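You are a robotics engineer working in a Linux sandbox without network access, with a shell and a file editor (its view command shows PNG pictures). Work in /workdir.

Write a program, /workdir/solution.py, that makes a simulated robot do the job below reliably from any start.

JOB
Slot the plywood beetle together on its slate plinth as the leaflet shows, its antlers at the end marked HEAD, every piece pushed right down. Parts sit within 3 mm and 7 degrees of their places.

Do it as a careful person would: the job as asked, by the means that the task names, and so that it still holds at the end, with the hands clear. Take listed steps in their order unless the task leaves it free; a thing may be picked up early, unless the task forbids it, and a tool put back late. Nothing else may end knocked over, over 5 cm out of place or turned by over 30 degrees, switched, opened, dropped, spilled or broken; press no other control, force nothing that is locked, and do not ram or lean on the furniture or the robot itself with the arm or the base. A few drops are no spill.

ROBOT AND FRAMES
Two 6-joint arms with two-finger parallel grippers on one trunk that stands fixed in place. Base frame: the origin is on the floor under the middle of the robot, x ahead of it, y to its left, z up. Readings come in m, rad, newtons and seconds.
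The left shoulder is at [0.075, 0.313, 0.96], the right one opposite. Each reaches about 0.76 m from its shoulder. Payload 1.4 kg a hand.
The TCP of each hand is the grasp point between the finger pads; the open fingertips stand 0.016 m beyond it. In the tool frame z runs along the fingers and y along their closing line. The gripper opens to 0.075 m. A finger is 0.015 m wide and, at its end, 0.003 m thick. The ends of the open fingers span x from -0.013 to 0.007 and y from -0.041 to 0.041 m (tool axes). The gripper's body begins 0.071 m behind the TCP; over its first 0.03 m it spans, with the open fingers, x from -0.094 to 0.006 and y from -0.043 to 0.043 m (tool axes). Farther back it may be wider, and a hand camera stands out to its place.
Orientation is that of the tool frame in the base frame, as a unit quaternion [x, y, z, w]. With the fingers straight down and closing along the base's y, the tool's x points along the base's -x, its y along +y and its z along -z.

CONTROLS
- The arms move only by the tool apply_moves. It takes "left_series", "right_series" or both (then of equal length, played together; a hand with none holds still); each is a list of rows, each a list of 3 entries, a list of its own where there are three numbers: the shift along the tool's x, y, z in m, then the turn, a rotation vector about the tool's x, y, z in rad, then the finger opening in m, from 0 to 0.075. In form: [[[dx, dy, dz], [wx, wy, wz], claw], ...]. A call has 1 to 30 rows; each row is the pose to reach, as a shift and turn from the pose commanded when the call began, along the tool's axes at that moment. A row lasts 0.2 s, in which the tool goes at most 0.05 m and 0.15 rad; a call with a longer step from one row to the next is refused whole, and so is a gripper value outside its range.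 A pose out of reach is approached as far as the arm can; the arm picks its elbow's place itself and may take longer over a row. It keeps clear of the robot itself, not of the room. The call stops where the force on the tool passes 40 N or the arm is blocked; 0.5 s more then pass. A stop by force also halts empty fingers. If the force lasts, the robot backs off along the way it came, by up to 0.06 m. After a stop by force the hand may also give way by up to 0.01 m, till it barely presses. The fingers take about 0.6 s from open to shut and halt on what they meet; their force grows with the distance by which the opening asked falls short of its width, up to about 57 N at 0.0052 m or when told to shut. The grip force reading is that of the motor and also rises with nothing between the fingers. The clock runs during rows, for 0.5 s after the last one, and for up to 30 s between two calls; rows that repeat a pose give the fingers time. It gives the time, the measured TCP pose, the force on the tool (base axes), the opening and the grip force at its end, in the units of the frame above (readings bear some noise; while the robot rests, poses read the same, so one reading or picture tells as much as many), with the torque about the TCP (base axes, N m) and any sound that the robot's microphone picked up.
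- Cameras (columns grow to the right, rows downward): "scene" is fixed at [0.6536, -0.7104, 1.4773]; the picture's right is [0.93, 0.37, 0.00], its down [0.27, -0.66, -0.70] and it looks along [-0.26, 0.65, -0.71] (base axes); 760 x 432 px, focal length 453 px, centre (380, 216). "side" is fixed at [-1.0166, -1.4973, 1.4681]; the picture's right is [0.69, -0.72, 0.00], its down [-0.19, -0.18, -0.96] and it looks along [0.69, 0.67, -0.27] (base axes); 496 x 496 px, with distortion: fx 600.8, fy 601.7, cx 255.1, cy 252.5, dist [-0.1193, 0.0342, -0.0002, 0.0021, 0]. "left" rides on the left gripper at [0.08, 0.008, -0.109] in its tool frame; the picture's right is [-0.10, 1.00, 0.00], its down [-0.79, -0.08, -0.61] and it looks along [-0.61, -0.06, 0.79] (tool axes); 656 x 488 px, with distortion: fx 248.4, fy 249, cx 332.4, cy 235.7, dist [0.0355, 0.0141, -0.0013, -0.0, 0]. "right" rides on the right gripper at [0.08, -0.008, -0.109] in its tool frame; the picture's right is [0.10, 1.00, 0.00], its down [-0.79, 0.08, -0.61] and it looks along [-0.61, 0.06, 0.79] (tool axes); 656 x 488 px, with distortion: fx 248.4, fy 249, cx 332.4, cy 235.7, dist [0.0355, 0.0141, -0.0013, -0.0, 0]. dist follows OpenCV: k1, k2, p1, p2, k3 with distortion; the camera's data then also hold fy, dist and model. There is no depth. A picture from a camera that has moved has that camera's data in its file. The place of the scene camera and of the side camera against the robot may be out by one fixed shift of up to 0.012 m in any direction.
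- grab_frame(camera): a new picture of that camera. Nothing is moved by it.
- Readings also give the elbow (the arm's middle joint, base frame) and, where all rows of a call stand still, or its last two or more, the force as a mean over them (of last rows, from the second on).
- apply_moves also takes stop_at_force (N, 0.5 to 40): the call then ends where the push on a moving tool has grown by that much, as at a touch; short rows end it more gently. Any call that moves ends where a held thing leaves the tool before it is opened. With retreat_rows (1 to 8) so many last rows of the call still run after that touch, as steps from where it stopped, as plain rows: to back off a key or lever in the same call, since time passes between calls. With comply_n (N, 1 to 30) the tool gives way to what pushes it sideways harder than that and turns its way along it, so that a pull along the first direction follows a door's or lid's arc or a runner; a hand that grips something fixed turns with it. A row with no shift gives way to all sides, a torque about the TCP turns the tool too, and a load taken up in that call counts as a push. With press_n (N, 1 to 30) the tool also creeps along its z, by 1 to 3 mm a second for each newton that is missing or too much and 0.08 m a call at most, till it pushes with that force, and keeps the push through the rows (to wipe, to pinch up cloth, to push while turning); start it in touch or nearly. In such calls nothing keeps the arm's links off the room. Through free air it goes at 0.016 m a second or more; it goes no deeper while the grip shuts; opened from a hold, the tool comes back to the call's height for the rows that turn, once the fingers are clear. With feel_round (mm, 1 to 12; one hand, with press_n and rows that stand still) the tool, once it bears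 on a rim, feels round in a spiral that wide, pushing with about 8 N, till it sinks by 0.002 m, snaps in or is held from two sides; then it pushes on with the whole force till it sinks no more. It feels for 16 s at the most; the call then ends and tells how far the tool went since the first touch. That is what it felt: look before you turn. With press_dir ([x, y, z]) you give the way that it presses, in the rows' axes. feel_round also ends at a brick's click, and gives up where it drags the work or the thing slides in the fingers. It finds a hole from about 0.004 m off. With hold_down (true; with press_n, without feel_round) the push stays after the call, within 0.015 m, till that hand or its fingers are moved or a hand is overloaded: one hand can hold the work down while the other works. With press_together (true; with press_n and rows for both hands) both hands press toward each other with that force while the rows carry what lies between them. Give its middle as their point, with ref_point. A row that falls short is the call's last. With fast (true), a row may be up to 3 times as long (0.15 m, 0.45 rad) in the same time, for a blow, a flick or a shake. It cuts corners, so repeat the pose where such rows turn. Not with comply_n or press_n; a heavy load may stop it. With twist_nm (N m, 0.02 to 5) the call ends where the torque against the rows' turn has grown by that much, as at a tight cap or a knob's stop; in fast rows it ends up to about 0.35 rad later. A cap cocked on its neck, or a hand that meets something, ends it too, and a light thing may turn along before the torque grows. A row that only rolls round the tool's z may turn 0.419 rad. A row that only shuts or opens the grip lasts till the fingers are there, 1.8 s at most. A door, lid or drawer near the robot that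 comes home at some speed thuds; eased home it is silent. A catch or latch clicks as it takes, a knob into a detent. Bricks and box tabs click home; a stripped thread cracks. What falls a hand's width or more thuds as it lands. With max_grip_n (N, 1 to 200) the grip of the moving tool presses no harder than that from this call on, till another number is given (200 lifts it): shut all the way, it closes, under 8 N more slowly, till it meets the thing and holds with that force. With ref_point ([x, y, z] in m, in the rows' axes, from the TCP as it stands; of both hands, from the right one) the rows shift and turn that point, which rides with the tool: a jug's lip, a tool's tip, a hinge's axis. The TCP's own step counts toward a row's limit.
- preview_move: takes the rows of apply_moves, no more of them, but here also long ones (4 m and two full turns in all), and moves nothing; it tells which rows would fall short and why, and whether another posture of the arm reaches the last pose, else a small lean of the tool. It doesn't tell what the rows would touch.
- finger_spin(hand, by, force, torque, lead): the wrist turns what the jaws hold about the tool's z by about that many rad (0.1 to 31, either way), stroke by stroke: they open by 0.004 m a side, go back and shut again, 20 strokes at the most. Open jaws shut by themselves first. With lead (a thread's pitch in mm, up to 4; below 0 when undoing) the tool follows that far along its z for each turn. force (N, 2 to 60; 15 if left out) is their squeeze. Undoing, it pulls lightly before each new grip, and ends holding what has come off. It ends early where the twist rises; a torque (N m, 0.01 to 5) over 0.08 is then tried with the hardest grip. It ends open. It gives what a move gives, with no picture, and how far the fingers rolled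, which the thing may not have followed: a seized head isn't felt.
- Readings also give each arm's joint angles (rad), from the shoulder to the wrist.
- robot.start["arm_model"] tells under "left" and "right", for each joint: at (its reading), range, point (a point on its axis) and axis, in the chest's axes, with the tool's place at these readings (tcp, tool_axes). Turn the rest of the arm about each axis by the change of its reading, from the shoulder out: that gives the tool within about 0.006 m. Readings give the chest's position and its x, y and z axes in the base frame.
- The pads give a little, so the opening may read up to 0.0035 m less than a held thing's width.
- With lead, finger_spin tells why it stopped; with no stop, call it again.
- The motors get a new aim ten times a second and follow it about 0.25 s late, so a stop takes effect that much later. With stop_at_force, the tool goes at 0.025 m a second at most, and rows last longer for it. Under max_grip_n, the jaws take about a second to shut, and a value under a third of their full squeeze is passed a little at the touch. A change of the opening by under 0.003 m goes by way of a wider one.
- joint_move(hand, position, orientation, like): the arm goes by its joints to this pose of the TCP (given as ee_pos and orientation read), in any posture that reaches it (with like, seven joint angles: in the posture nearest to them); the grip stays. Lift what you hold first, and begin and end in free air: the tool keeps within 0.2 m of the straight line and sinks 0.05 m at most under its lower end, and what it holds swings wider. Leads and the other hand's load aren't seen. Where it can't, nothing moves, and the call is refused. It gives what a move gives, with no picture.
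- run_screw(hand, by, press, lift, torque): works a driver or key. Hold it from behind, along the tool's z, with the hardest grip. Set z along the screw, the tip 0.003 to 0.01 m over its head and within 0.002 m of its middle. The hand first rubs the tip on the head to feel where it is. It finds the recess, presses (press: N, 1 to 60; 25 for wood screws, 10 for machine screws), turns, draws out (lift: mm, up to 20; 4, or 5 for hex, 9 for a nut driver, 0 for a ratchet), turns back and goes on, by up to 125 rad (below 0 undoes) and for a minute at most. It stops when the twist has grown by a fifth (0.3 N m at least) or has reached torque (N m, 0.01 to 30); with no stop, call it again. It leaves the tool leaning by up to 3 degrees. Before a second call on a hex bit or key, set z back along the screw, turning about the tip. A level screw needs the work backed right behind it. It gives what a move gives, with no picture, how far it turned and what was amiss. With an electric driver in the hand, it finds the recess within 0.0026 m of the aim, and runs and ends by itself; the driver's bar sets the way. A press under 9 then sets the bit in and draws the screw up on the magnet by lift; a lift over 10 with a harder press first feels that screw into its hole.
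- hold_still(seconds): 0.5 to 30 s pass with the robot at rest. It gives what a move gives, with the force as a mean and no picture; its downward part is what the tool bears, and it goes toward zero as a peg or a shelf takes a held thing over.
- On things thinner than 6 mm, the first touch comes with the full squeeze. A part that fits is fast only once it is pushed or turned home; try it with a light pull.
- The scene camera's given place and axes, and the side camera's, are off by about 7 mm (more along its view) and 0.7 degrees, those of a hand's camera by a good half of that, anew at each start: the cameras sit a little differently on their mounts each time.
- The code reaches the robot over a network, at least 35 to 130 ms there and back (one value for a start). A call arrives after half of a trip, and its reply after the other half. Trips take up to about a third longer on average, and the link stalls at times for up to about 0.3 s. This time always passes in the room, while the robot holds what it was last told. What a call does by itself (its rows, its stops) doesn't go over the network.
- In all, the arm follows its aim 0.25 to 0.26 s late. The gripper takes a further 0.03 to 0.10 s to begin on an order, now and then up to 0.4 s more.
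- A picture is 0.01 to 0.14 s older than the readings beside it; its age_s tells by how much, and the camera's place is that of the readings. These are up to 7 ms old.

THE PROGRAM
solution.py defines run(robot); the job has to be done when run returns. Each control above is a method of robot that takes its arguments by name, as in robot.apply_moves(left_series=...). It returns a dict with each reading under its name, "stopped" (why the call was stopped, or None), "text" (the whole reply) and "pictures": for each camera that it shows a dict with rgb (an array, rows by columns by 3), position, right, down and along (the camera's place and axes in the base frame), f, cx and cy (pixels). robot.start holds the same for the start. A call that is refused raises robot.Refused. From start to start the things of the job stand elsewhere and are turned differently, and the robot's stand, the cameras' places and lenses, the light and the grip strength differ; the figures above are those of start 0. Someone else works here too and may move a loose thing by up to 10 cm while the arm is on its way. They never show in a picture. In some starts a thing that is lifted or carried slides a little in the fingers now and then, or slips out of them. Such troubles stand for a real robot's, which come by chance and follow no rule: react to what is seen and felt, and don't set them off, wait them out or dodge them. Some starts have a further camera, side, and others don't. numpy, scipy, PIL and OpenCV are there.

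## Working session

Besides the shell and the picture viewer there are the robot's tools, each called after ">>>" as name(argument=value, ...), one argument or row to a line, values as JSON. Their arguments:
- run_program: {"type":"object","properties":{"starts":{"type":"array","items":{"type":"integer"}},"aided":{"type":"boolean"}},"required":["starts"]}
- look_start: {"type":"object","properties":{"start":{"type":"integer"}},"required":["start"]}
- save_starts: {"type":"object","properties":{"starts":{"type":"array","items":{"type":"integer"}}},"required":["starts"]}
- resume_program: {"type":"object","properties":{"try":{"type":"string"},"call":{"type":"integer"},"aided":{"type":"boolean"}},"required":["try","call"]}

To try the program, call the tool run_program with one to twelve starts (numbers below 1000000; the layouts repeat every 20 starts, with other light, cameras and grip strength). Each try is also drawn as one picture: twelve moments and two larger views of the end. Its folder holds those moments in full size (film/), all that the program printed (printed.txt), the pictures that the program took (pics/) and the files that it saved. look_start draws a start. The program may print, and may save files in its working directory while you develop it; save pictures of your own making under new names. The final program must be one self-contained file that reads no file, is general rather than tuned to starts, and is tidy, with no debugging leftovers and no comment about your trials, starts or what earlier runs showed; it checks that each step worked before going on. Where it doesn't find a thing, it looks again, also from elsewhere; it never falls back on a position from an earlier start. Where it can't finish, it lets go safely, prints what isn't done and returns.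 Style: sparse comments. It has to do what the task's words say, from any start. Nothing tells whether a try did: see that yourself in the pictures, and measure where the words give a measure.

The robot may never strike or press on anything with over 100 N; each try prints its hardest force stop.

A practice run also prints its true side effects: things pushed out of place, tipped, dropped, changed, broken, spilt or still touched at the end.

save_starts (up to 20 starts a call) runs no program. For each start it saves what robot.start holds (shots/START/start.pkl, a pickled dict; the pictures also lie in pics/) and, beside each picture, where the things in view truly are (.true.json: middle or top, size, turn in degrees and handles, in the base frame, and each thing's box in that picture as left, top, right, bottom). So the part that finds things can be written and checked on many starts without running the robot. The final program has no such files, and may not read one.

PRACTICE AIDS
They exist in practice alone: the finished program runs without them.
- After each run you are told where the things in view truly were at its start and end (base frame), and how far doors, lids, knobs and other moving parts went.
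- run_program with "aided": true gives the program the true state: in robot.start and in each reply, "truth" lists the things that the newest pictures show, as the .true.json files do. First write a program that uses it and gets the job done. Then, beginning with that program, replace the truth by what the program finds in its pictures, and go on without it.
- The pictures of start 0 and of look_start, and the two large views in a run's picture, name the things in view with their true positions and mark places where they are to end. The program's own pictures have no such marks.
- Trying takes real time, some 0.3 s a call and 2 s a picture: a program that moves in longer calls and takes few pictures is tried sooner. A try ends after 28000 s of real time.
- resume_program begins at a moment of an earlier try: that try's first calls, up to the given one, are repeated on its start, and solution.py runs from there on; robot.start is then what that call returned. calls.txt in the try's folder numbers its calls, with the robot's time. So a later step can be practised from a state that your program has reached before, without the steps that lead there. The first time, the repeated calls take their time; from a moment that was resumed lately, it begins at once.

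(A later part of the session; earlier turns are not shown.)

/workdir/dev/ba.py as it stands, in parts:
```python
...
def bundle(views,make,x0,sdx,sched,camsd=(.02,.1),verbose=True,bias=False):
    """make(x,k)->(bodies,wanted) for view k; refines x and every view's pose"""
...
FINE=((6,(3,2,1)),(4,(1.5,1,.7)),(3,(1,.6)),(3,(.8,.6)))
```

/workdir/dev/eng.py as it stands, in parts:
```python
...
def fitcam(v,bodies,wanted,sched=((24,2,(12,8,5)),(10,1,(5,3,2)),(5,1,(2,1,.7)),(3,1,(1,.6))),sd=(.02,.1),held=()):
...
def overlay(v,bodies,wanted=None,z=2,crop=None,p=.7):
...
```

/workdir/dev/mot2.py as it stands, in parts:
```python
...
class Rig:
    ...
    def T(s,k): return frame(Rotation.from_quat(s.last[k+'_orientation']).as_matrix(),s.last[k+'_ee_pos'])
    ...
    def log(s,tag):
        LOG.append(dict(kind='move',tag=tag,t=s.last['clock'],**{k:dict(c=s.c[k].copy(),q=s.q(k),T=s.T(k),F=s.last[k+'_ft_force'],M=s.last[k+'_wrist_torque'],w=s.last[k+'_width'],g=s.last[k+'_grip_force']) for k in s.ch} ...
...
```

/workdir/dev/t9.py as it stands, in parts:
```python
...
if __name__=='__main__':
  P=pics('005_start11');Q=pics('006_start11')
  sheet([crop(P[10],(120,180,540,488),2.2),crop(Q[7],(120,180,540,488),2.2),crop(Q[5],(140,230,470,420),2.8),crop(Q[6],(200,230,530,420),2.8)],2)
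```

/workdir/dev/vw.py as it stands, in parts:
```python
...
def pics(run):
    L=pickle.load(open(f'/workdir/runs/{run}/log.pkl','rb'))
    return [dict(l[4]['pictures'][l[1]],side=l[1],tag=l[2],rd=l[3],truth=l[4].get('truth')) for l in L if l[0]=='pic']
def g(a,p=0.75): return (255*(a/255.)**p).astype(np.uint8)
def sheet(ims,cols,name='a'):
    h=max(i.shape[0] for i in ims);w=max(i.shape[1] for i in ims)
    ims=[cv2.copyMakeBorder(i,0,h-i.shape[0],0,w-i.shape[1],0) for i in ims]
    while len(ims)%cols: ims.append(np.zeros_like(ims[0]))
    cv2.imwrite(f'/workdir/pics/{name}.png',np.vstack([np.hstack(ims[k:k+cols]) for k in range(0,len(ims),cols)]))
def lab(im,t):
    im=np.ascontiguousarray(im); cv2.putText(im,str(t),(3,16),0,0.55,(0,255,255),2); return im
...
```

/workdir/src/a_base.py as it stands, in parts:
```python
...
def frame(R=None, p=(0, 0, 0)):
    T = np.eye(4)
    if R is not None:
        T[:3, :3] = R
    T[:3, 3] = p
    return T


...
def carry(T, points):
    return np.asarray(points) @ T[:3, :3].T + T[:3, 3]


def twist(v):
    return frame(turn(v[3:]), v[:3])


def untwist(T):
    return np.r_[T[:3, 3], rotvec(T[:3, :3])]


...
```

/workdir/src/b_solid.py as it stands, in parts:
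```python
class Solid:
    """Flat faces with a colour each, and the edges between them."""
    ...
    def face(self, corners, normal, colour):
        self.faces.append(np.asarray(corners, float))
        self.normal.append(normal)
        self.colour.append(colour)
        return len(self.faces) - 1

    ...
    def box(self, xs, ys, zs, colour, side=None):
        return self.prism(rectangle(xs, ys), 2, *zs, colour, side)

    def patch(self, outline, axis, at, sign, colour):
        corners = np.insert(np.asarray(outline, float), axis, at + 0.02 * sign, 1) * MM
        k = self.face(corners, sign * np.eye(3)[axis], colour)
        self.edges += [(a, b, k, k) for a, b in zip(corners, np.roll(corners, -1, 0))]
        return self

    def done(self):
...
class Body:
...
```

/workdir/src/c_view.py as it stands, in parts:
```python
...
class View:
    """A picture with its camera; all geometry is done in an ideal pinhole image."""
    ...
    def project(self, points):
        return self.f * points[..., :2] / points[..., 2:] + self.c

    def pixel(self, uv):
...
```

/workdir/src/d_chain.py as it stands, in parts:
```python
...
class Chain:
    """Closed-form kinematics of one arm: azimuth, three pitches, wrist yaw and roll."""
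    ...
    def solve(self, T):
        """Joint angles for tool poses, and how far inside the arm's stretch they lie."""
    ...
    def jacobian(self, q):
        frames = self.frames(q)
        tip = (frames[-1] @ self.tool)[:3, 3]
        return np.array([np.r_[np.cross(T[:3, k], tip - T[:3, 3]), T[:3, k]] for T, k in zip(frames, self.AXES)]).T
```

```bash
cd /workdir; python3 -c "import matplotlib; print(matplotlib.__version__)"; cat > dev/c2.py <<'EOF'
import pickle,numpy as np,sys
np.set_printoptions(precision=0,suppress=True,linewidth=220)
L=[l for l in pickle.load(open('/workdir/runs/009_start31/log.pkl','rb')) if l['kind']=='move']
for a,b in list(zip(L,L[1:]))[:66]:
    s=''
    for k in ('right',):
        s+=' dc %s dq %s lag %s'%tuple(' '.join('%4.0f'%x for x in v*1e3) for v in (b[k]['c']-a[k]['c'],b[k]['q']-a[k]['q'],b[k]['c']-b[k]['q']))
    print('%-6s'%b['tag'],s,np.array(b['right']['F']))
EOF
python3 dev/c2.py
```

```text
go      dc -363  247  203 -467   -8 -1555 dq -360  231  206 -464   -7 -1546 lag   -3   16   -3   -3    0   -8 [-3.  2.  2.]
hold    dc    0    0    0    0    0    0 dq    0    0    0    0    0    0 lag   -3   16   -3   -3    0   -8 [1. 1. 2.]
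ramp    dc    4    4   -4    4    4    4 dq    2    0    0    0    0    0 lag   -1   20   -7    1    4   -4 [ 0. -0.  1.]
ramp    dc    4    4   -4    4    4    4 dq    4    7    0    2    4   -2 lag   -1   17  -11    3    4    2 [-0. -1.  1.]
ramp    dc    4    4   -4    4    4    4 dq    0    1    0    0    3    2 lag    3   20  -15    7    5    4 [-0. -2.  2.]
ramp    dc    4    4   -4    4    4    4 dq    0   14  -10   10    4    0 lag    7   10   -9    1    5    8 [-4. -2. -1.]
ramp    dc    4    4   -4    4    4    4 dq    8    0    0    0    0    5 lag    3   14  -13    5    9    7 [-3. -2.  0.]
ramp    dc    4    4   -4    4    4    4 dq    4    2   -2    2    3    4 lag    3   16  -15    7   10    7 [-8. -3. -1.]
ramp    dc    4    4   -4    4    4    4 dq    5    2   -2    2    4    5 lag    2   18  -17    9   10    6 [-4. -3. -1.]
ramp    dc    4    4   -4    4    4    4 dq    5    2    0    0    0    3 lag    1   20  -21   13   14    7 [-2. -2.  1.]
ramp    dc    4    4   -4    4    4    4 dq   -1   12   -8    9   12    2 lag    6   12  -17    8    6    9 [-5. -2. -0.]
ramp    dc    4    4   -4    4    4    4 dq    5    3   -4    1    3    4 lag    5   13  -17   11    7    9 [-4. -2. -0.]
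ramp    dc   -4   -4    4   -4   -4   -4 dq    0   -1   -2    0   -1    0 lag    1   10  -11    7    4    5 [ 2. -0. -1.]
ramp    dc   -4   -4    4   -4   -4   -4 dq   -4    1    0    0    0    0 lag    1    5   -7    3    0    1 [-2. -2. -0.]
ramp    dc   -4   -4    4   -4   -4   -4 dq   -1   -1    0   -3    0    0 lag   -2    2   -3    2   -4   -3 [ 6.  3. -0.]
ramp    dc   -4   -4    4   -4   -4   -4 dq   -2    1    0    0   -4    0 lag   -4   -3    1   -2   -4   -7 [-0.  1.  0.]
ramp    dc   -4   -4    4   -4   -4   -4 dq    0   -1    2   -7   -3   -2 lag   -8   -6    3    1   -5   -9 [4. 3. 0.]
ramp    dc   -4   -4    4   -4   -4   -4 dq   -7    0    0    2    0   -4 lag   -5  -10    7   -5   -9   -9 [2. 2. 0.]
ramp    dc   -4   -4    4   -4   -4   -4 dq   -4    0    0   -2   -4   -7 lag   -5  -14   11   -7   -9   -6 [3. 2. 1.]
ramp    dc   -4   -4    4   -4   -4   -4 dq   -3   -6   11   -9  -10   -1 lag   -6  -12    4   -2   -3   -9 [ 5.  2. -2.]
ramp    dc   -4   -4    4   -4   -4   -4 dq   -4    2    0    0    0   -4 lag   -6  -18    8   -6   -7   -9 [ 3.  2. -1.]
ramp    dc   -4   -4    4   -4   -4   -4 dq   -5   -5    0    0   -2   -3 lag   -5  -17   12  -10   -9  -10 [ 4.  2. -1.]
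ramp    dc   -4   -4    4   -4   -4   -4 dq   -7   -7   10   -9   -4  -13 lag   -2  -14    6   -5   -9   -1 [ 9.  4. -0.]
ramp    dc   -4   -4    4   -4   -4   -4 dq   -3    0    2   -1    0   -1 lag   -3  -18    8   -8  -13   -4 [ 4.  2. -1.]
ramp    dc   -4   -4    4   -4   -4   -4 dq   -2   -2    0   -2  -10    0 lag   -5  -20   12  -10   -7   -8 [ 2.  2. -0.]
ramp    dc   -4   -4    4   -4   -4   -4 dq   -5   -2    2   -4    0   -4 lag   -4  -22   14  -10  -11   -8 [ 3.  3. -0.]
ramp    dc   -4   -4    4   -4   -4   -4 dq   -4   -8    7   -3   -9   -7 lag   -4  -18   11  -11   -6   -5 [ 6.  3. -0.]
ramp    dc   -4   -4    4   -4   -4   -4 dq   -5    0    0   -2   -3   -3 lag   -3  -22   15  -13   -7   -6 [ 4.  2. -1.]
ramp    dc   -4   -4    4   -4   -4   -4 dq   -7  -11   10  -12   -2   -4 lag    0  -15    9   -5   -9   -6 [ 3.  2. -0.]
ramp    dc   -4   -4    4   -4   -4   -4 dq   -2    0    0    0    0   -7 lag   -2  -19   13   -9  -13   -3 [ 2.  3. -1.]
ramp    dc    8    8   -8    8    8    8 dq    6    0    0    0    0    2 lag    0  -11    5   -1   -5    3 [ 0. -1.  0.]
ramp    dc    8    8   -8    8    8    8 dq    8    0   -2    5    0    5 lag    0   -3   -1    2    3    6 [-2. -2. -1.]
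ramp    dc    8    8   -8    8    8    8 dq    4    2   -8   11    5    9 lag    4    3   -1   -1    6    5 [-3. -4. -2.]
ramp    dc    8    8   -8    8    8    8 dq   10    2   -2    0    4    7 lag    2    9   -7    7   10    6 [-1. -2. -0.]
ramp    dc    8    8   -8    8    8    8 dq    7    8   -9   12   10    5 lag    3    9   -6    3    8    9 [-5. -3. -0.]
ramp    dc    8    8   -8    8    8    8 dq    5   11  -10   10   12    9 lag    6    6   -4    1    4    8 [ 0. -2. -0.]
ramp    dc    8    8   -8    8    8    8 dq    9    0    0    2    4    7 lag    5   14  -12    7    8    9 [-3. -3. -1.]
ramp    dc    8    8   -8    8    8    8 dq    7   10  -13   11   10   12 lag    6   12   -7    4    6    5 [-9. -5. -2.]
step1   dc  -60  -60   60  -60  -60  -60 dq  -47  -31   49  -51  -45  -44 lag   -7  -17    4   -5   -9  -11 [8. 5. 0.]
hold    dc    0    0    0    0    0    0 dq    0    0   -1    0    0    0 lag   -7  -17    5   -5   -9  -11 [ 4.  2. -0.]
step1   dc   56   56  -56   56   56   56 dq   47   21  -32   40   44   41 lag    2   18  -19   11    3    4 [-1. -2.  0.]
hold    dc    0    0    0    0    0    0 dq    0    0    0    0    0    0 lag    2   18  -19   11    3    4 [-4. -2. -1.]
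step2   dc  -63  -63   63  -63  -63  -63 dq  -56  -30   32  -38  -51  -51 lag   -5  -15   12  -14   -9   -8 [ 8.  4. -1.]
hold    dc    0    0    0    0    0    0 dq   -1   -2    6   -6    0   -2 lag   -4  -13    6   -8   -9   -6 [4. 2. 1.]
step2   dc   70   70  -70   70   70   70 dq   61   44  -55   58   59   58 lag    5   13   -9    4    2    6 [-9. -3. -1.]
hold    dc    0    0    0    0    0    0 dq    3    0    0   -2   -1    0 lag    2   13   -9    6    3    6 [-5. -3. -0.]
step4   dc  -70  -70   70  -70  -70  -70 dq  -64  -44   50  -57  -60  -56 lag   -4  -13   11   -7   -7   -8 [6. 3. 2.]
hold    dc    0    0    0    0    0    0 dq    0    2    0    0    0    2 lag   -4  -15   11   -7   -7  -10 [ 5.  3. -0.]
step4   dc   70   70  -70   70   70   70 dq   61   39  -38   50   56   50 lag    5   16  -21   13    7   10 [-9. -4. -1.]
hold    dc    0    0    0    0    0    0 dq    0    1   -4    2    2    2 lag    5   15  -17   11    5    8 [-5. -3. -0.]
step8   dc  -70  -70   70  -70  -70  -70 dq  -61  -36   35  -44  -58  -52 lag   -4  -19   18  -15   -7  -10 [ 4.  3. -0.]
hold    dc    0    0    0    0    0    0 dq    0    0    0    0    0    0 lag   -4  -19   18  -15   -7  -10 [ 4.  2. -0.]
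step8   dc   70   70  -70   70   70   70 dq   62   42  -47   54   60   54 lag    4    9   -5    1    3    6 [-9. -5. -0.]
hold    dc    0    0    0    0    0    0 dq    0    0    0    0    0    0 lag    4    9   -5    1    3    6 [-5. -3. -0.]
rand    dc   -9  -42   39  -73  -15  -32 dq   -1   -7   11  -55   -7  -16 lag   -4  -26   23  -17   -5  -10 [ 5.  3. -0.]
rand    dc  -50  -12   16   20  -21   35 dq  -44  -18   21    5  -23   23 lag  -10  -20   18   -1   -3    2 [ 4.  2. -0.]
rand    dc   25  -12  -10   40   10   -5 dq   11  -14    3   35    5    0 lag    4  -17    5    3    2   -3 [7. 1. 1.]
rand    dc    6   12   17  -21   -8  -13 dq    5    0    5   -5    0  -11 lag    5   -6   17  -13   -6   -5 [ 3. -0.  1.]
rand    dc  -32  -14    1   28   29  -22 dq  -19   -9   14    7   19  -17 lag   -8  -11    4    8    4  -10 [ 5.  4. -1.]
rand    dc    2   45   -4    8  -58    1 dq    0   23   -1   19  -48   -5 lag   -6   11    1   -3   -6   -4 [1. 2. 1.]
rand    dc   49   20  -12  -57   49  -22 dq   43   18   -4  -46   38  -16 lag    0   12   -6  -14    6  -10 [-0. -0.  1.]
rand    dc  -11  -57  -21  -19  -40   17 dq   -5  -35  -12  -29  -30    3 lag   -6   -9  -15   -4   -5    4 [ 2.  1. -2.]
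rand    dc   14   36   33   27   22  -18 dq    7   14    9   19   12   -8 lag    1   13    9    4    6   -6 [ 0. -0.  3.]
rand    dc  -14  -40  -35    6   10   21 dq   -7  -11  -14   10    9    7 lag   -5  -16  -12   -0    6    7 [ 3.  3. -3.]
rand    dc  -47    6   -7   -9  -28   10 dq  -45    0  -11   -5  -16   14 lag   -7  -10   -8   -4   -6    3 [-2.  0. -2.]
rand    dc   46   24  -17   14   -8  -36 dq   40    5  -21    9  -10  -21 lag   -1    9   -4    1   -4  -11 [-4. -2. -1.]Traceback (most recent call last):
  File "<string>", line 1, in <module>
    import matplotlib; print(matplotlib.__version__)
    ^^^^^^^^^^^^^^^^^
ModuleNotFoundError: No module named 'matplotlib'
```

```bash
cd /workdir; cat > dev/c3.py <<'EOF'
from mot2 import *
np.set_printoptions(precision=2)
for run,st in (('009_start31',11),('009_start20',0)):
  L=[l for l in pickle.load(open(f'/workdir/runs/{run}/log.pkl','rb')) if l['kind']=='move']
  s=pickle.load(open(f'/workdir/shots/{st}/start.pkl','rb'))
  for k in ('left','right'):
    c=Chain(s,k)
    for name,sel in (('p1',L[1:66]),('p2',L[66:131]),('survey',[l for l in L if l['tag']=='survey'][(k=='right')*34:][:34])):
        tau=np.array([c.jacobian(l[k]['q']).T@np.r_[l[k]['F'],l[k]['M']] for l in sel])
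        lag=np.array([l[k]['c']-c.solve(l[k]['T'])[0] for l in sel])
        lag2=np.array([l[k]['c']-l[k]['q'] for l in sel])
        kp=[np.polyfit(lag[:,j],tau[:,j],1)[0] for j in range(6)]
        print(run,k,name,'kp',np.array(kp),'corr',np.array([np.corrcoef(lag[:,j],tau[:,j])[0,1] for j in range(6)]))
        print('      lag lo',np.percentile(lag,3,0)*1e3,'hi',np.percentile(lag,97,0)*1e3,'ik-q sd',(lag-lag2).std(0)*1e3)
EOF
cd dev; python3 c3.py
```

```text
009_start31 left p1 kp [ -17.9    18.07 -127.79   84.96  -21.19  -25.21] corr [-0.37  0.43 -0.78  0.65 -0.76 -0.8 ]
      lag lo [ -6.78 -20.05 -16.55 -13.86 -10.62  -8.59] hi [ 9.56 15.   14.05 12.98 10.05 10.44] ik-q sd [0.67 0.99 1.32 1.25 1.08 1.05]
009_start31 left p2 kp [ -9.76  18.74 -57.79  65.   -11.99 -25.17] corr [-0.14  0.32 -0.39  0.34 -0.7  -0.52]
      lag lo [ -5.6  -30.36 -16.34 -18.2  -14.67  -9.44] hi [ 7.36 20.03 25.25 11.4  10.98  9.79] ik-q sd [0.65 1.7  2.8  1.95 1.04 1.12]
009_start31 left survey kp [ -28.97   25.49 -114.75   92.64   -2.52   -9.5 ] corr [-0.43  0.56 -0.83  0.7  -0.15 -0.45]
      lag lo [ -7.03 -26.91 -19.43 -14.58 -11.71  -9.95] hi [10.1  16.69 16.78 12.45  9.6  13.54] ik-q sd [0.71 1.22 1.78 1.61 1.06 1.37]
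009_start31 right p1 kp [ -77.56   17.   -100.18   95.19  -23.09    7.06] corr [-0.77  0.44 -0.72  0.64 -0.75  0.4 ]
      lag lo [ -7.61 -20.68 -20.95 -14.54 -11.23 -10.88] hi [ 6.4  20.7  17.15 13.52 10.44  9.51] ik-q sd [0.77 0.99 1.34 1.34 1.04 1.06]
009_start31 right p2 kp [-68.54  15.74 -47.9   56.6  -14.59  11.8 ] corr [-0.72  0.24 -0.31  0.27 -0.71  0.39]
      lag lo [ -7.13 -30.93 -21.16 -19.89 -11.08  -9.61] hi [ 7.21 21.39 26.21 12.82 11.59 11.57] ik-q sd [0.67 1.56 2.76 1.99 1.11 0.94]
009_start31 right survey kp [-22.2   34.15 -97.35 110.08  -2.59  -9.2 ] corr [-0.32  0.59 -0.7   0.67 -0.14 -0.41]
      lag lo [ -6.39 -17.91 -18.76 -17.43 -14.21 -11.43] hi [10.5  18.45 22.04  9.27  8.   12.75] ik-q sd [0.84 1.54 2.11 1.86 0.74 1.05]
009_start20 left p1 kp [ -13.02   17.41 -144.14   98.51  -15.89  -28.23] corr [-0.21  0.45 -0.78  0.68 -0.77 -0.82]
      lag lo [ -6.24 -20.13 -14.69 -10.86 -12.65  -9.25] hi [ 4.51 18.94  9.24 12.57 10.97  8.56] ik-q sd [0.79 1.05 1.29 1.26 1.01 1.  ]
009_start20 left p2 kp [  2.06  16.14 -70.61  86.76 -10.3  -30.19] corr [ 0.03  0.32 -0.55  0.54 -0.64 -0.61]
      lag lo [ -4.43 -27.63 -27.63 -10.9  -11.78  -8.11] hi [ 6.27 25.31 17.26 20.17 11.95  9.22] ik-q sd [0.64 1.58 2.86 2.02 0.87 1.11]
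009_start20 left survey kp [ -36.41   23.86 -110.67   79.3    -2.92  -12.15] corr [-0.42  0.54 -0.7   0.64 -0.19 -0.56]
      lag lo [ -5.71 -20.12 -14.67 -13.88 -10.84  -9.01] hi [ 7.24 14.69 16.76 13.81 11.44 12.53] ik-q sd [0.73 1.14 1.38 1.39 1.06 1.24]
009_start20 right p1 kp [ -62.54   25.21 -145.17   87.33  -20.56    7.33] corr [-0.82  0.58 -0.8   0.46 -0.76  0.35]
      lag lo [ -8.58 -21.99 -14.35  -9.36  -8.2  -11.55] hi [ 6.89 13.3  13.88  9.76 12.61 10.25] ik-q sd [0.81 0.98 1.25 1.33 0.95 0.96]
009_start20 right p2 kp [-77.68  18.85 -59.44  79.14 -16.13  12.66] corr [-0.68  0.29 -0.33  0.32 -0.71  0.29]
      lag lo [ -6.31 -24.01 -25.9   -7.91  -9.52  -8.99] hi [ 5.74 22.79 11.86 17.49 11.62  9.16] ik-q sd [0.67 1.46 2.64 1.95 0.95 0.96]
009_start20 right survey kp [-44.79  32.65 -94.07  71.64   0.99  -7.11] corr [-0.5   0.66 -0.71  0.54  0.06 -0.26]
      lag lo [ -6.9  -20.64 -18.87 -16.7  -12.22  -9.2 ] hi [ 7.3  18.04 18.92 12.48  9.23 10.84] ik-q sd [0.63 1.34 1.59 1.42 1.07 1.27]
```

```bash
cd /workdir; cat dev/ba.py; cat > dev/c4.py <<'EOF'
import pickle,cv2
from vw import *
L=[l for l in pickle.load(open('/workdir/runs/009_start31/log.pkl','rb')) if l['kind']=='pic']
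sheet([lab(g(L[i]['pic']['rgb'][:,:,::-1]),i) for i in (2,9,20,36,45,58)],2)
EOF
cd dev; python3 c4.py
```

```text
from eng import *
import scipy.linalg
def bundle(views,make,x0,sdx,sched,camsd=(.02,.1),verbose=True,bias=False):
    """make(x,k)->(bodies,wanted) for view k; refines x and every view's pose"""
    x=np.array(x0,float);x00=x.copy();n=len(x);sdx=np.broadcast_to(sdx,n).astype(float)
    for reach,sig in sched:
        data=[]
        eps=sdx*1e-3
        cache={}
        def mk(j,k):
            key=(j,getattr(views[k],'grp',0))
            if key not in cache: cache[key]=make(x+(eps[j]*np.eye(n)[j] if j>=0 else 0),key[1])
            return cache[key]
        for k,v in enumerate(views):
            bodies,wanted=mk(-1,k)
            idx,loc,uv,nn,jump,e,t=v.edge_points(bodies,wanted)
            off,q=v.candidates(uv,nn,jump,reach,1 if reach<12 else 2)
            def pts(bs):
                P=np.zeros_like(loc)
                for i in set(idx):
                    m=idx==i;s=bs[i].solid
                    P[m]=carry(bs[i].pose,s.a[e[m]]+t[m,None]*(s.b-s.a)[e[m]])
                return P
            res=lambda P,T:((v.project(carry(inv(T),P))-uv)*nn).sum(1)
            P=pts(bodies)
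            Jx=np.stack([res(pts(mk(j,k)[0]),v.pose)/eps[j] for j in range(n)],1) if n else np.zeros((len(P),0))
            Jc=np.stack([res(P,v.pose@twist(1e-6*np.eye(6)[j]))/1e-6 for j in range(6)],1)
            Jb=np.sign(np.nan_to_num(jump.sum(1)))[:,None]*np.minimum(1,np.abs(np.nan_to_num(jump.mean(1))))[:,None]*(1 if bias else 0)
            data.append((Jx,np.c_[Jc,Jb],off,q))
        dx=np.zeros(n);dc=np.zeros((len(views),7));Wc=np.diag([1/camsd[0]**2]*3+[1/camsd[1]**2]*3+[4])
        for s in sig:
          for it in range(5):
            H=np.diag(1/sdx**2);b=-(x+dx-x00)/sdx**2;back=[];st=[]
            for k,(Jx,Jc,off,q) in enumerate(data):
                d=off-(Jx@dx+Jc@dc[k])[:,None]
                w=q*np.exp(-.5*(d/s)**2);w/=w.sum(1,keepdims=True)+.3
                ws=w.sum(1)/max(.6*s,.4)**2;m=(w*d).sum(1)/max(.6*s,.4)**2
                cur=np.r_[untwist(inv(views[k].told)@views[k].pose),0]+dc[k]
                C=np.linalg.inv(Jc.T@(Jc*ws[:,None])+Wc);B=Jx.T@(Jc*ws[:,None]);bc=Jc.T@m-Wc@cur
                H+=Jx.T@(Jx*ws[:,None])-B@C@B.T;b+=Jx.T@m-B@C@bc;back.append((C,B,bc))
                st.append((len(q),w.sum(1).mean(),np.sqrt((w*d*d).sum()/w.sum())))
            step=np.linalg.solve(H,b) if n else dx;dx+=step
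            for k,(C,B,bc) in enumerate(back): dc[k]+=C@(bc-B.T@step)
        x+=dx
        for k,v in enumerate(views): v.pose=v.pose@twist(dc[k,:6]);v.stat=st[k]+(dc[k,6],)
        if verbose: print('reach',reach,np.mean(st,0),'bias',dc[:,6].mean().round(2))
    return x,np.sqrt(np.diag(np.linalg.inv(H))) if n else None
FINE=((6,(3,2,1)),(4,(1.5,1,.7)),(3,(1,.6)),(3,(.8,.6)))
```

View /workdir/pics/a.png

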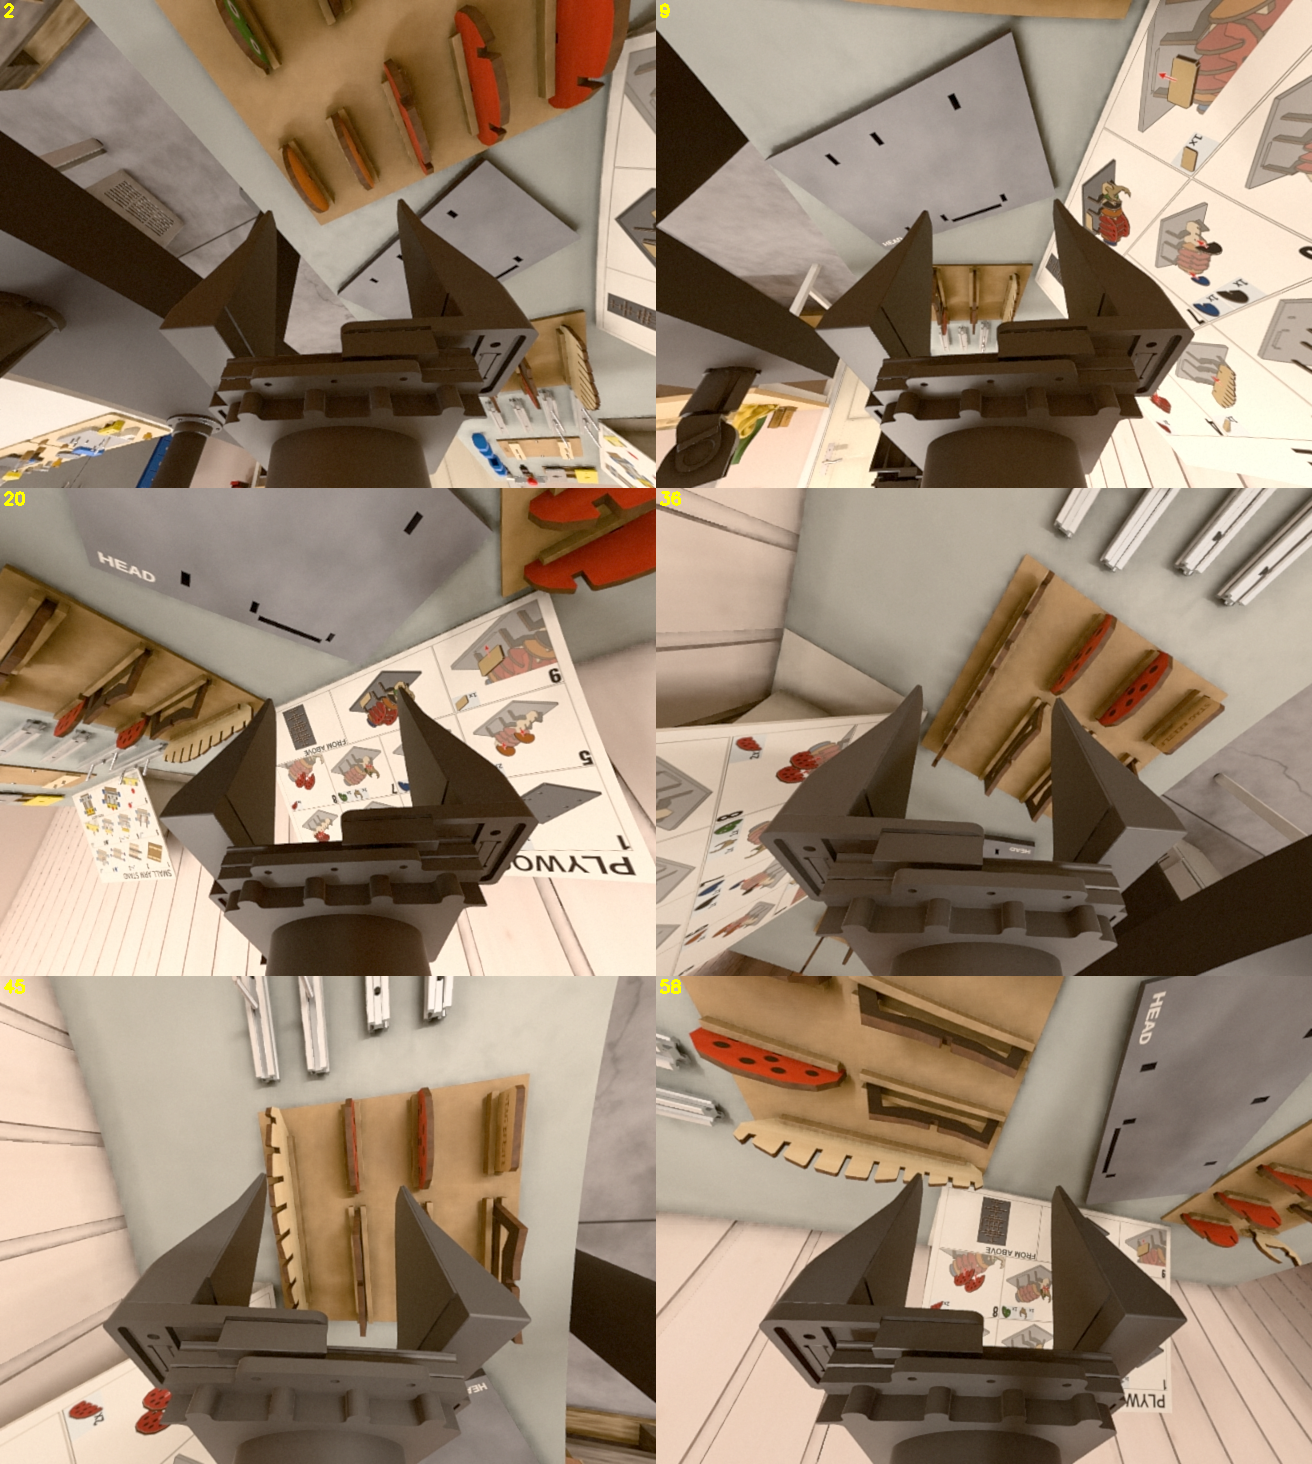

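```bash
cd /workdir; cat > dev/c5.py <<'EOF'
from eng import *
P=pics('006_start11')
for p in P: print(p['side'],p['tag'],p['rd'][p['side']+'_width'])
L=[l for l in pickle.load(open('/workdir/runs/009_start31/log.pkl','rb')) if l['kind']=='pic']
R=[l['pic']['rgb'] for l in L if l['side']=='right']
m=np.median(R,0).astype(np.uint8); 
def z(im,x0,x1,y0,y1,s=3):
    o=cv2.resize(g(im[y0:y1,x0:x1,::-1],.5),None,fx=s,fy=s,interpolation=cv2.INTER_CUBIC)
    for x in range(x0+(-x0)%20,x1,20): cv2.putText(o,str(x),((x-x0)*s-10,10),0,.35,(0,255,255),1); cv2.line(o,((x-x0)*s+1,12),((x-x0)*s+1,18),(0,255,255))
    for y in range(y0+(-y0)%20,y1,20): cv2.putText(o,str(y),(0,(y-y0)*s),0,.35,(0,255,255),1); cv2.line(o,(22,(y-y0)*s+1),(30,(y-y0)*s+1),(0,255,255))
    return o
sheet([z(m,90,550,180,400),z(P[3]['rgb'],90,550,180,400)],1)
EOF
cd dev; python3 c5.py
```

```text
right above 0.0351
right down 0.0351
right shut 0.0057
right up 0.0057
left side 0.0749
left side 0.0749
left side 0.0749
right back 0.0057
right left 0.0346
```

View /workdir/pics/a.png

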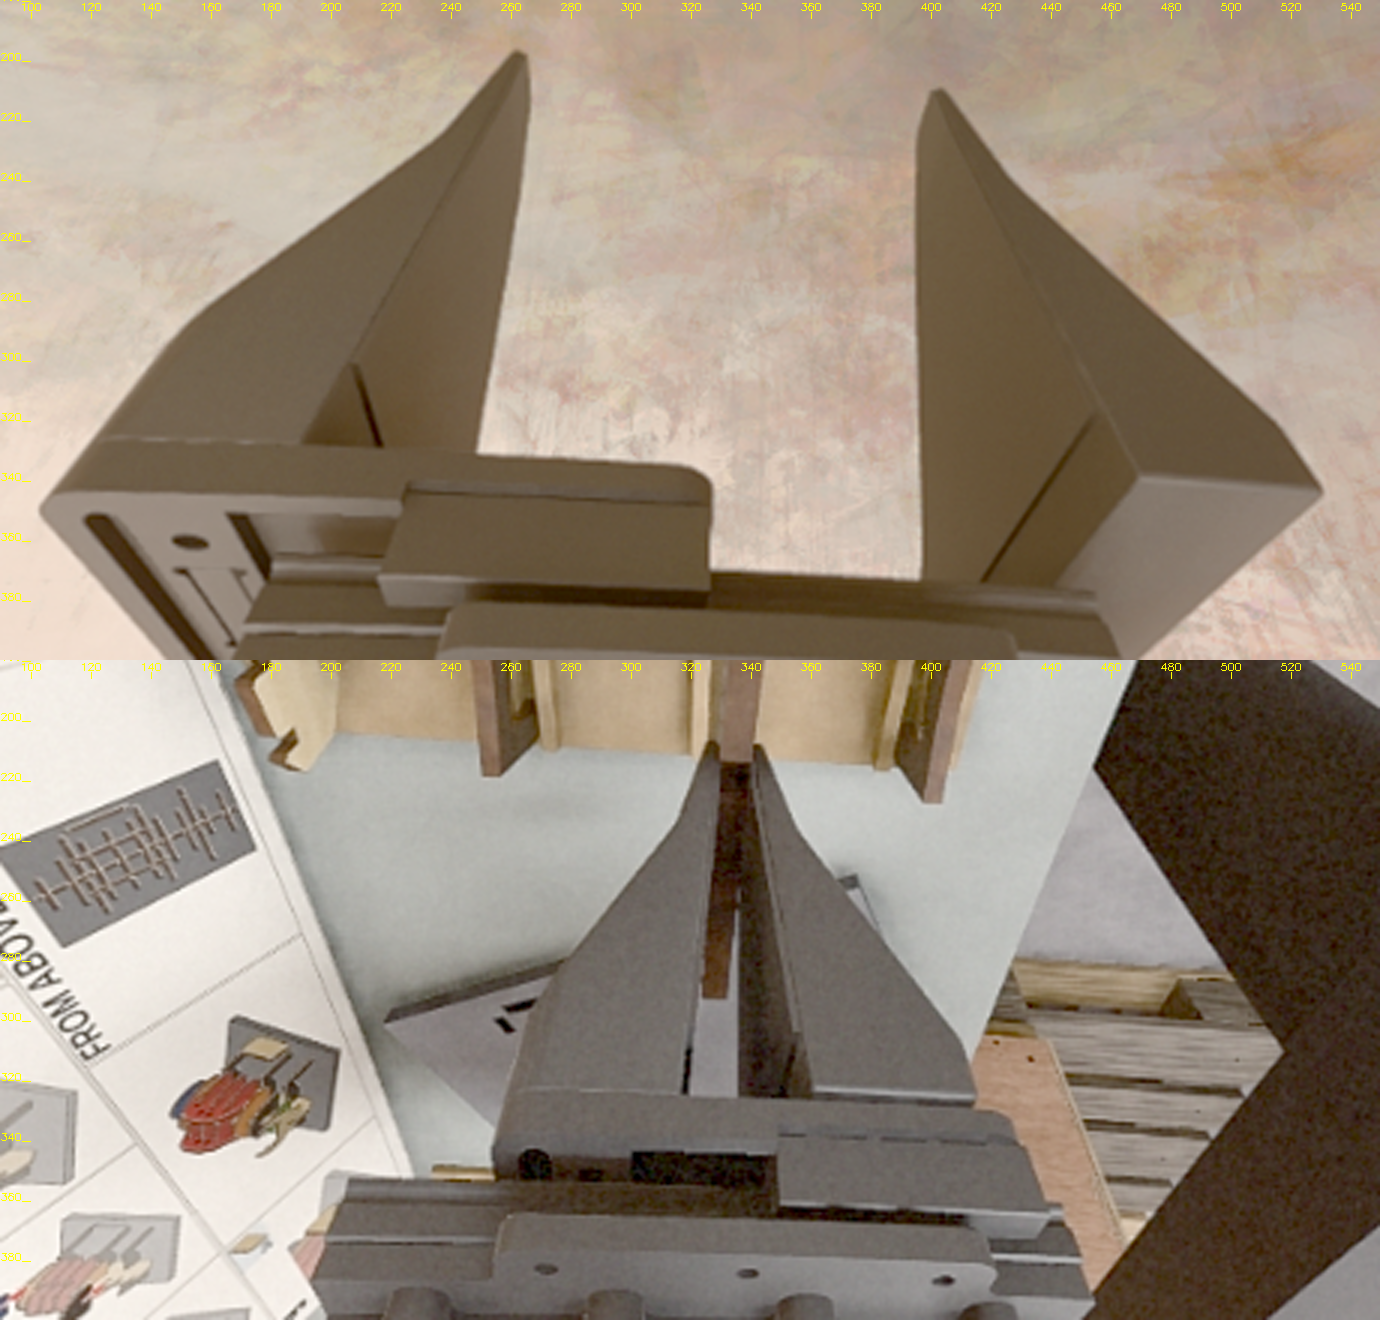

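```bash
cd /workdir; cat > dev/c6.py <<'EOF'
from eng import *
from scipy.optimize import least_squares
L=[l for l in pickle.load(open('/workdir/runs/009_start31/log.pkl','rb')) if l['kind']=='pic' and l['side']=='right'][0]
v=View(L['pic']); M=inv(L['right']['T'])@v.told; print(M[:3,3]*1e3,M[:3,:3],L['pic']['f'])
px=lambda P:v.pixel(v.project(carry(inv(M),np.array(P)*MM)))
h=37.45
for n,a,b in (('tip',(266,198),(400,210)),('base',(190,328),(469,338)),('mid',(208,301),(455,317))):
    r=least_squares(lambda x:np.r_[px([x[0],-h+x[2],x[1]])-a,px([x[0],h+x[2],x[1]])-b],[0,0,0]);print(n,r.x,r.fun)
for x0 in (5,):
  for n,a,s in (('k1',(236,227),-1),('k1',(427,240),1),('k2',(153,287),-1),('k2',(516,322),1),('b',(122,326),-1),('b',(531,344),1),('bi',(190,328),-1),('bi',(469,338),1),('t',(266,198),-1),('t',(400,210),1)):
    r=least_squares(lambda x:px([x0,s*(h+x[0]),x[1]])-a,[0,0]);print(n,r.x)
for a,s in (((267,212),-1),((265,230),-1),((249,331),-1),((395,228),1),((396,300),1),((397,373),1)):
    r=least_squares(lambda x:px([x[0],s*h,x[1]])-a,[0,0]);print(a,r.x)
for st in range(8):
    s=pickle.load(open(f'/workdir/shots/{st}/start.pkl','rb'))
    for k in ('left','right'):
        T=frame(Rotation.from_quat(s[k+'_orientation']).as_matrix(),s[k+'_ee_pos']); v=View(s['pictures'][k]);M=inv(T)@v.told
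        print(st,k,M[:3,3]*1e3,M[:3,2],M[:3,0],v.picture['f'],v.w,v.h)
EOF
cd dev; python3 c6.py
```

```text
[  79.21   -8.3  -109.31] [[ 0.1  -0.79 -0.61]
 [ 1.    0.08  0.06]
 [-0.   -0.61  0.79]] 248.4
tip [ 8.61 11.01 -0.5 ] [-0.03  0.34  0.03 -0.35]
base [ 17.46 -71.79  -1.89] [ 0.09 -2.44 -0.19  2.6 ]
mid [ 15.59 -62.88  -1.32] [-0.03  0.62  0.05 -0.65]
k1 [ 10.08 -12.06]
k1 [  9.61 -10.64]
k2 [ 26.58 -50.15]
k2 [ 28.   -55.61]
b [ 26.84 -65.01]
b [ 27.93 -63.7 ]
bi [  7.81 -65.03]
bi [  7.46 -63.27]
t [ 2.07 17.53]
t [ 1.71 16.75]
(267, 212) [1.18 8.91]
(265, 230) [-5.78  1.39]
(249, 331) [-33.55 -42.38]
(395, 228) [-4.37 11.27]
(396, 300) [-29.1  -22.23]
(397, 373) [-50.96 -50.59]
0 left [  80.07    8.7  -109.15] [-0.61 -0.06  0.79] [-0.1  1.  -0. ] 248.4 656 488
0 right [  79.93   -8.44 -109.53] [-0.61  0.06  0.79] [0.1 1.  0. ] 248.4 656 488
1 left [  80.95    7.21 -109.32] [-0.61 -0.06  0.79] [-0.1   0.99  0.  ] 248.4 656 488
1 right [  79.84   -7.09 -109.71] [-0.61  0.06  0.79] [ 0.09  1.   -0.  ] 248.4 656 488
2 left [  78.23    9.37 -108.35] [-0.61 -0.06  0.79] [-0.1  1.  -0. ] 248.4 656 488
2 right [  80.11   -8.99 -109.32] [-0.61  0.06  0.79] [ 0.1  1.  -0. ] 248.4 656 488
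3 left [  78.97    9.24 -109.1 ] [-0.61 -0.06  0.79] [-0.1  1.   0. ] 248.4 656 488
3 right [  79.96   -9.03 -109.4 ] [-0.61  0.06  0.79] [0.1 1.  0. ] 248.4 656 488
4 left [  81.2     6.62 -109.13] [-0.61 -0.06  0.79] [-0.1  1.   0. ] 248.4 656 488
4 right [  80.26   -6.72 -109.61] [-0.61  0.06  0.79] [ 0.1  1.  -0. ] 248.4 656 488
5 left [  81.64    7.67 -108.93] [-0.61 -0.06  0.79] [-0.1  1.  -0. ] 248.4 656 488
5 right [  79.36   -7.2  -109.22] [-0.61  0.06  0.79] [ 0.1  1.  -0. ] 248.4 656 488
6 left [  80.06    7.24 -108.92] [-0.61 -0.06  0.79] [-0.1  1.  -0. ] 248.4 656 488
6 right [  80.76   -7.63 -109.4 ] [-0.61  0.06  0.79] [ 0.1  1.  -0. ] 248.4 656 488
7 left [  81.09    7.54 -109.24] [-0.61 -0.06  0.79] [-0.1  1.  -0. ] 248.4 656 488
7 right [  79.66   -7.18 -109.33] [-0.61  0.06  0.79] [0.1 1.  0. ] 248.4 656 488
```

```bash
cd /workdir; python3 - <<'EOF'
s=open('src/b_solid.py').read()
s=s.replace('''    def patch(self''','''    def loft(self, rings, colour):
        rings = np.asarray(rings, float) * MM
        middle, n, first = rings.mean((0, 1)), rings.shape[1], len(self.faces)
        quads = [[a[i], a[(i + 1) % n], b[(i + 1) % n], b[i]] for a, b in zip(rings, rings[1:]) for i in range(n)]
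        for quad in quads + [rings[0], rings[-1]]:
            normal = np.cross(quad[2] - quad[0], quad[3] - quad[1])
            self.face(quad, normal * np.sign(normal @ (np.mean(quad, 0) - middle)) / np.linalg.norm(normal), colour)
        for k, quad in enumerate(quads):
            self.edges.append((quad[1], quad[2], first + k, first + k - k % n + (k + 1) % n))
            if k < n:
                self.edges.append((quad[0], quad[1], first + k, first + len(quads)))
        return self

    def patch(self''')
open('src/b_solid.py','w').write(s)
EOF
cat > dev/c7.py <<'EOF'
from ba import *
DARK=(55,50,48)
def finger(x,s):
    z=[16,x[0],x[1],x[2],-70]; t=x[3:8]; xp=x[8]+(16-np.array(z))*x[9]/86; xm=[x[10],x[11],x[12],x[13],x[13]-17*.85]
    return Solid().loft([[(a,0,c),(a,s*d,c),(b,s*d,c),(b,0,c)] for a,b,c,d in zip(xp,xm,z,t)],DARK).done()
x0=np.array([8,-12,-53, 2,4,8,21,22, 6,5, 0,-5,-21,-50.])
def make(x,w):
    b=[Body('f',finger(x,s),frame(p=[0,s*w/2,0])) for s in(-1,1)]
    body=Body('b',Solid().box((-94,16),(-65,65),(-120,-66),DARK).done(),np.eye(4))
    return b+[body],b
V=[]
for st in range(20):
    s=pickle.load(open(f'/workdir/shots/{st}/start.pkl','rb'))
    for k in ('left','right'):
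        T=frame(Rotation.from_quat(s[k+'_orientation']).as_matrix(),s[k+'_ee_pos']); v=View(s['pictures'][k]);v.told=inv(T)@v.told;v.pose=v.told;v.grp=.0749;V.append(v)
for v in V:
    best=None
    for dz in (-.008,-.004,0,.004,.008):
      for dx in (-.004,0,.004):
        v.pose=v.told@twist([0,dx,dz,0,0,0]); b,w=make(x0,v.grp); r=fitcam(v,b,w,sd=(.004,.008))
        if best is None or r[1]>best[0]: best=(r[1],v.pose)
    v.pose=best[1]
x,sd=bundle(V,make,x0,4,((8,(4,3,2)),)+FINE+FINE[1:],camsd=(.003,.007))
print(x);print(sd)
D=np.array([untwist(inv(v.told)@v.pose) for v in V]);print(D.mean(0)*1e3,D.std(0)*1e3)
print(np.array([v.stat[1] for v in V]))
sheet([overlay(V[i],*make(x,.0749),z=2,crop=(170,190,500,320),p=.5) for i in (0,1,6,13,22,37)],2)
EOF
cd dev; python3 c7.py
```

```text
reach 8 [142.97   0.69   0.79] bias 0.0
reach 6 [154.72   0.66   0.45] bias 0.0
reach 4 [155.28   0.65   0.33] bias 0.0
reach 3 [156.2    0.64   0.3 ] bias 0.0
reach 3 [159.7    0.63   0.31] bias 0.0
reach 4 [162.47   0.64   0.34] bias 0.0
reach 3 [161.72   0.63   0.31] bias 0.0
reach 3 [162.03   0.63   0.31] bias 0.0
[  3.88 -16.16 -57.8    3.15   4.04   5.43  16.57  15.67   5.88  11.05  -4.4  -15.69 -28.7  -54.91]
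[0.71 0.2  0.21 0.05 0.07 0.08 0.2  0.22 0.48 0.28 0.5  0.68 0.49 0.55]
[-0.09 -0.28 -0.32  0.89  1.48  0.34] [ 2.08  1.85  4.8   6.    6.01 10.11]
[0.52 0.67 0.59 0.66 0.64 0.64 0.6  0.67 0.64 0.68 0.65 0.65 0.6  0.66 0.64 0.63 0.55 0.62 0.67 0.64 0.62 0.54 0.65 0.63 0.66 0.66 0.58 0.65 0.64 0.66 0.66 0.63 0.67 0.66 0.63 0.64 0.6  0.65 0.7
 0.66]
```

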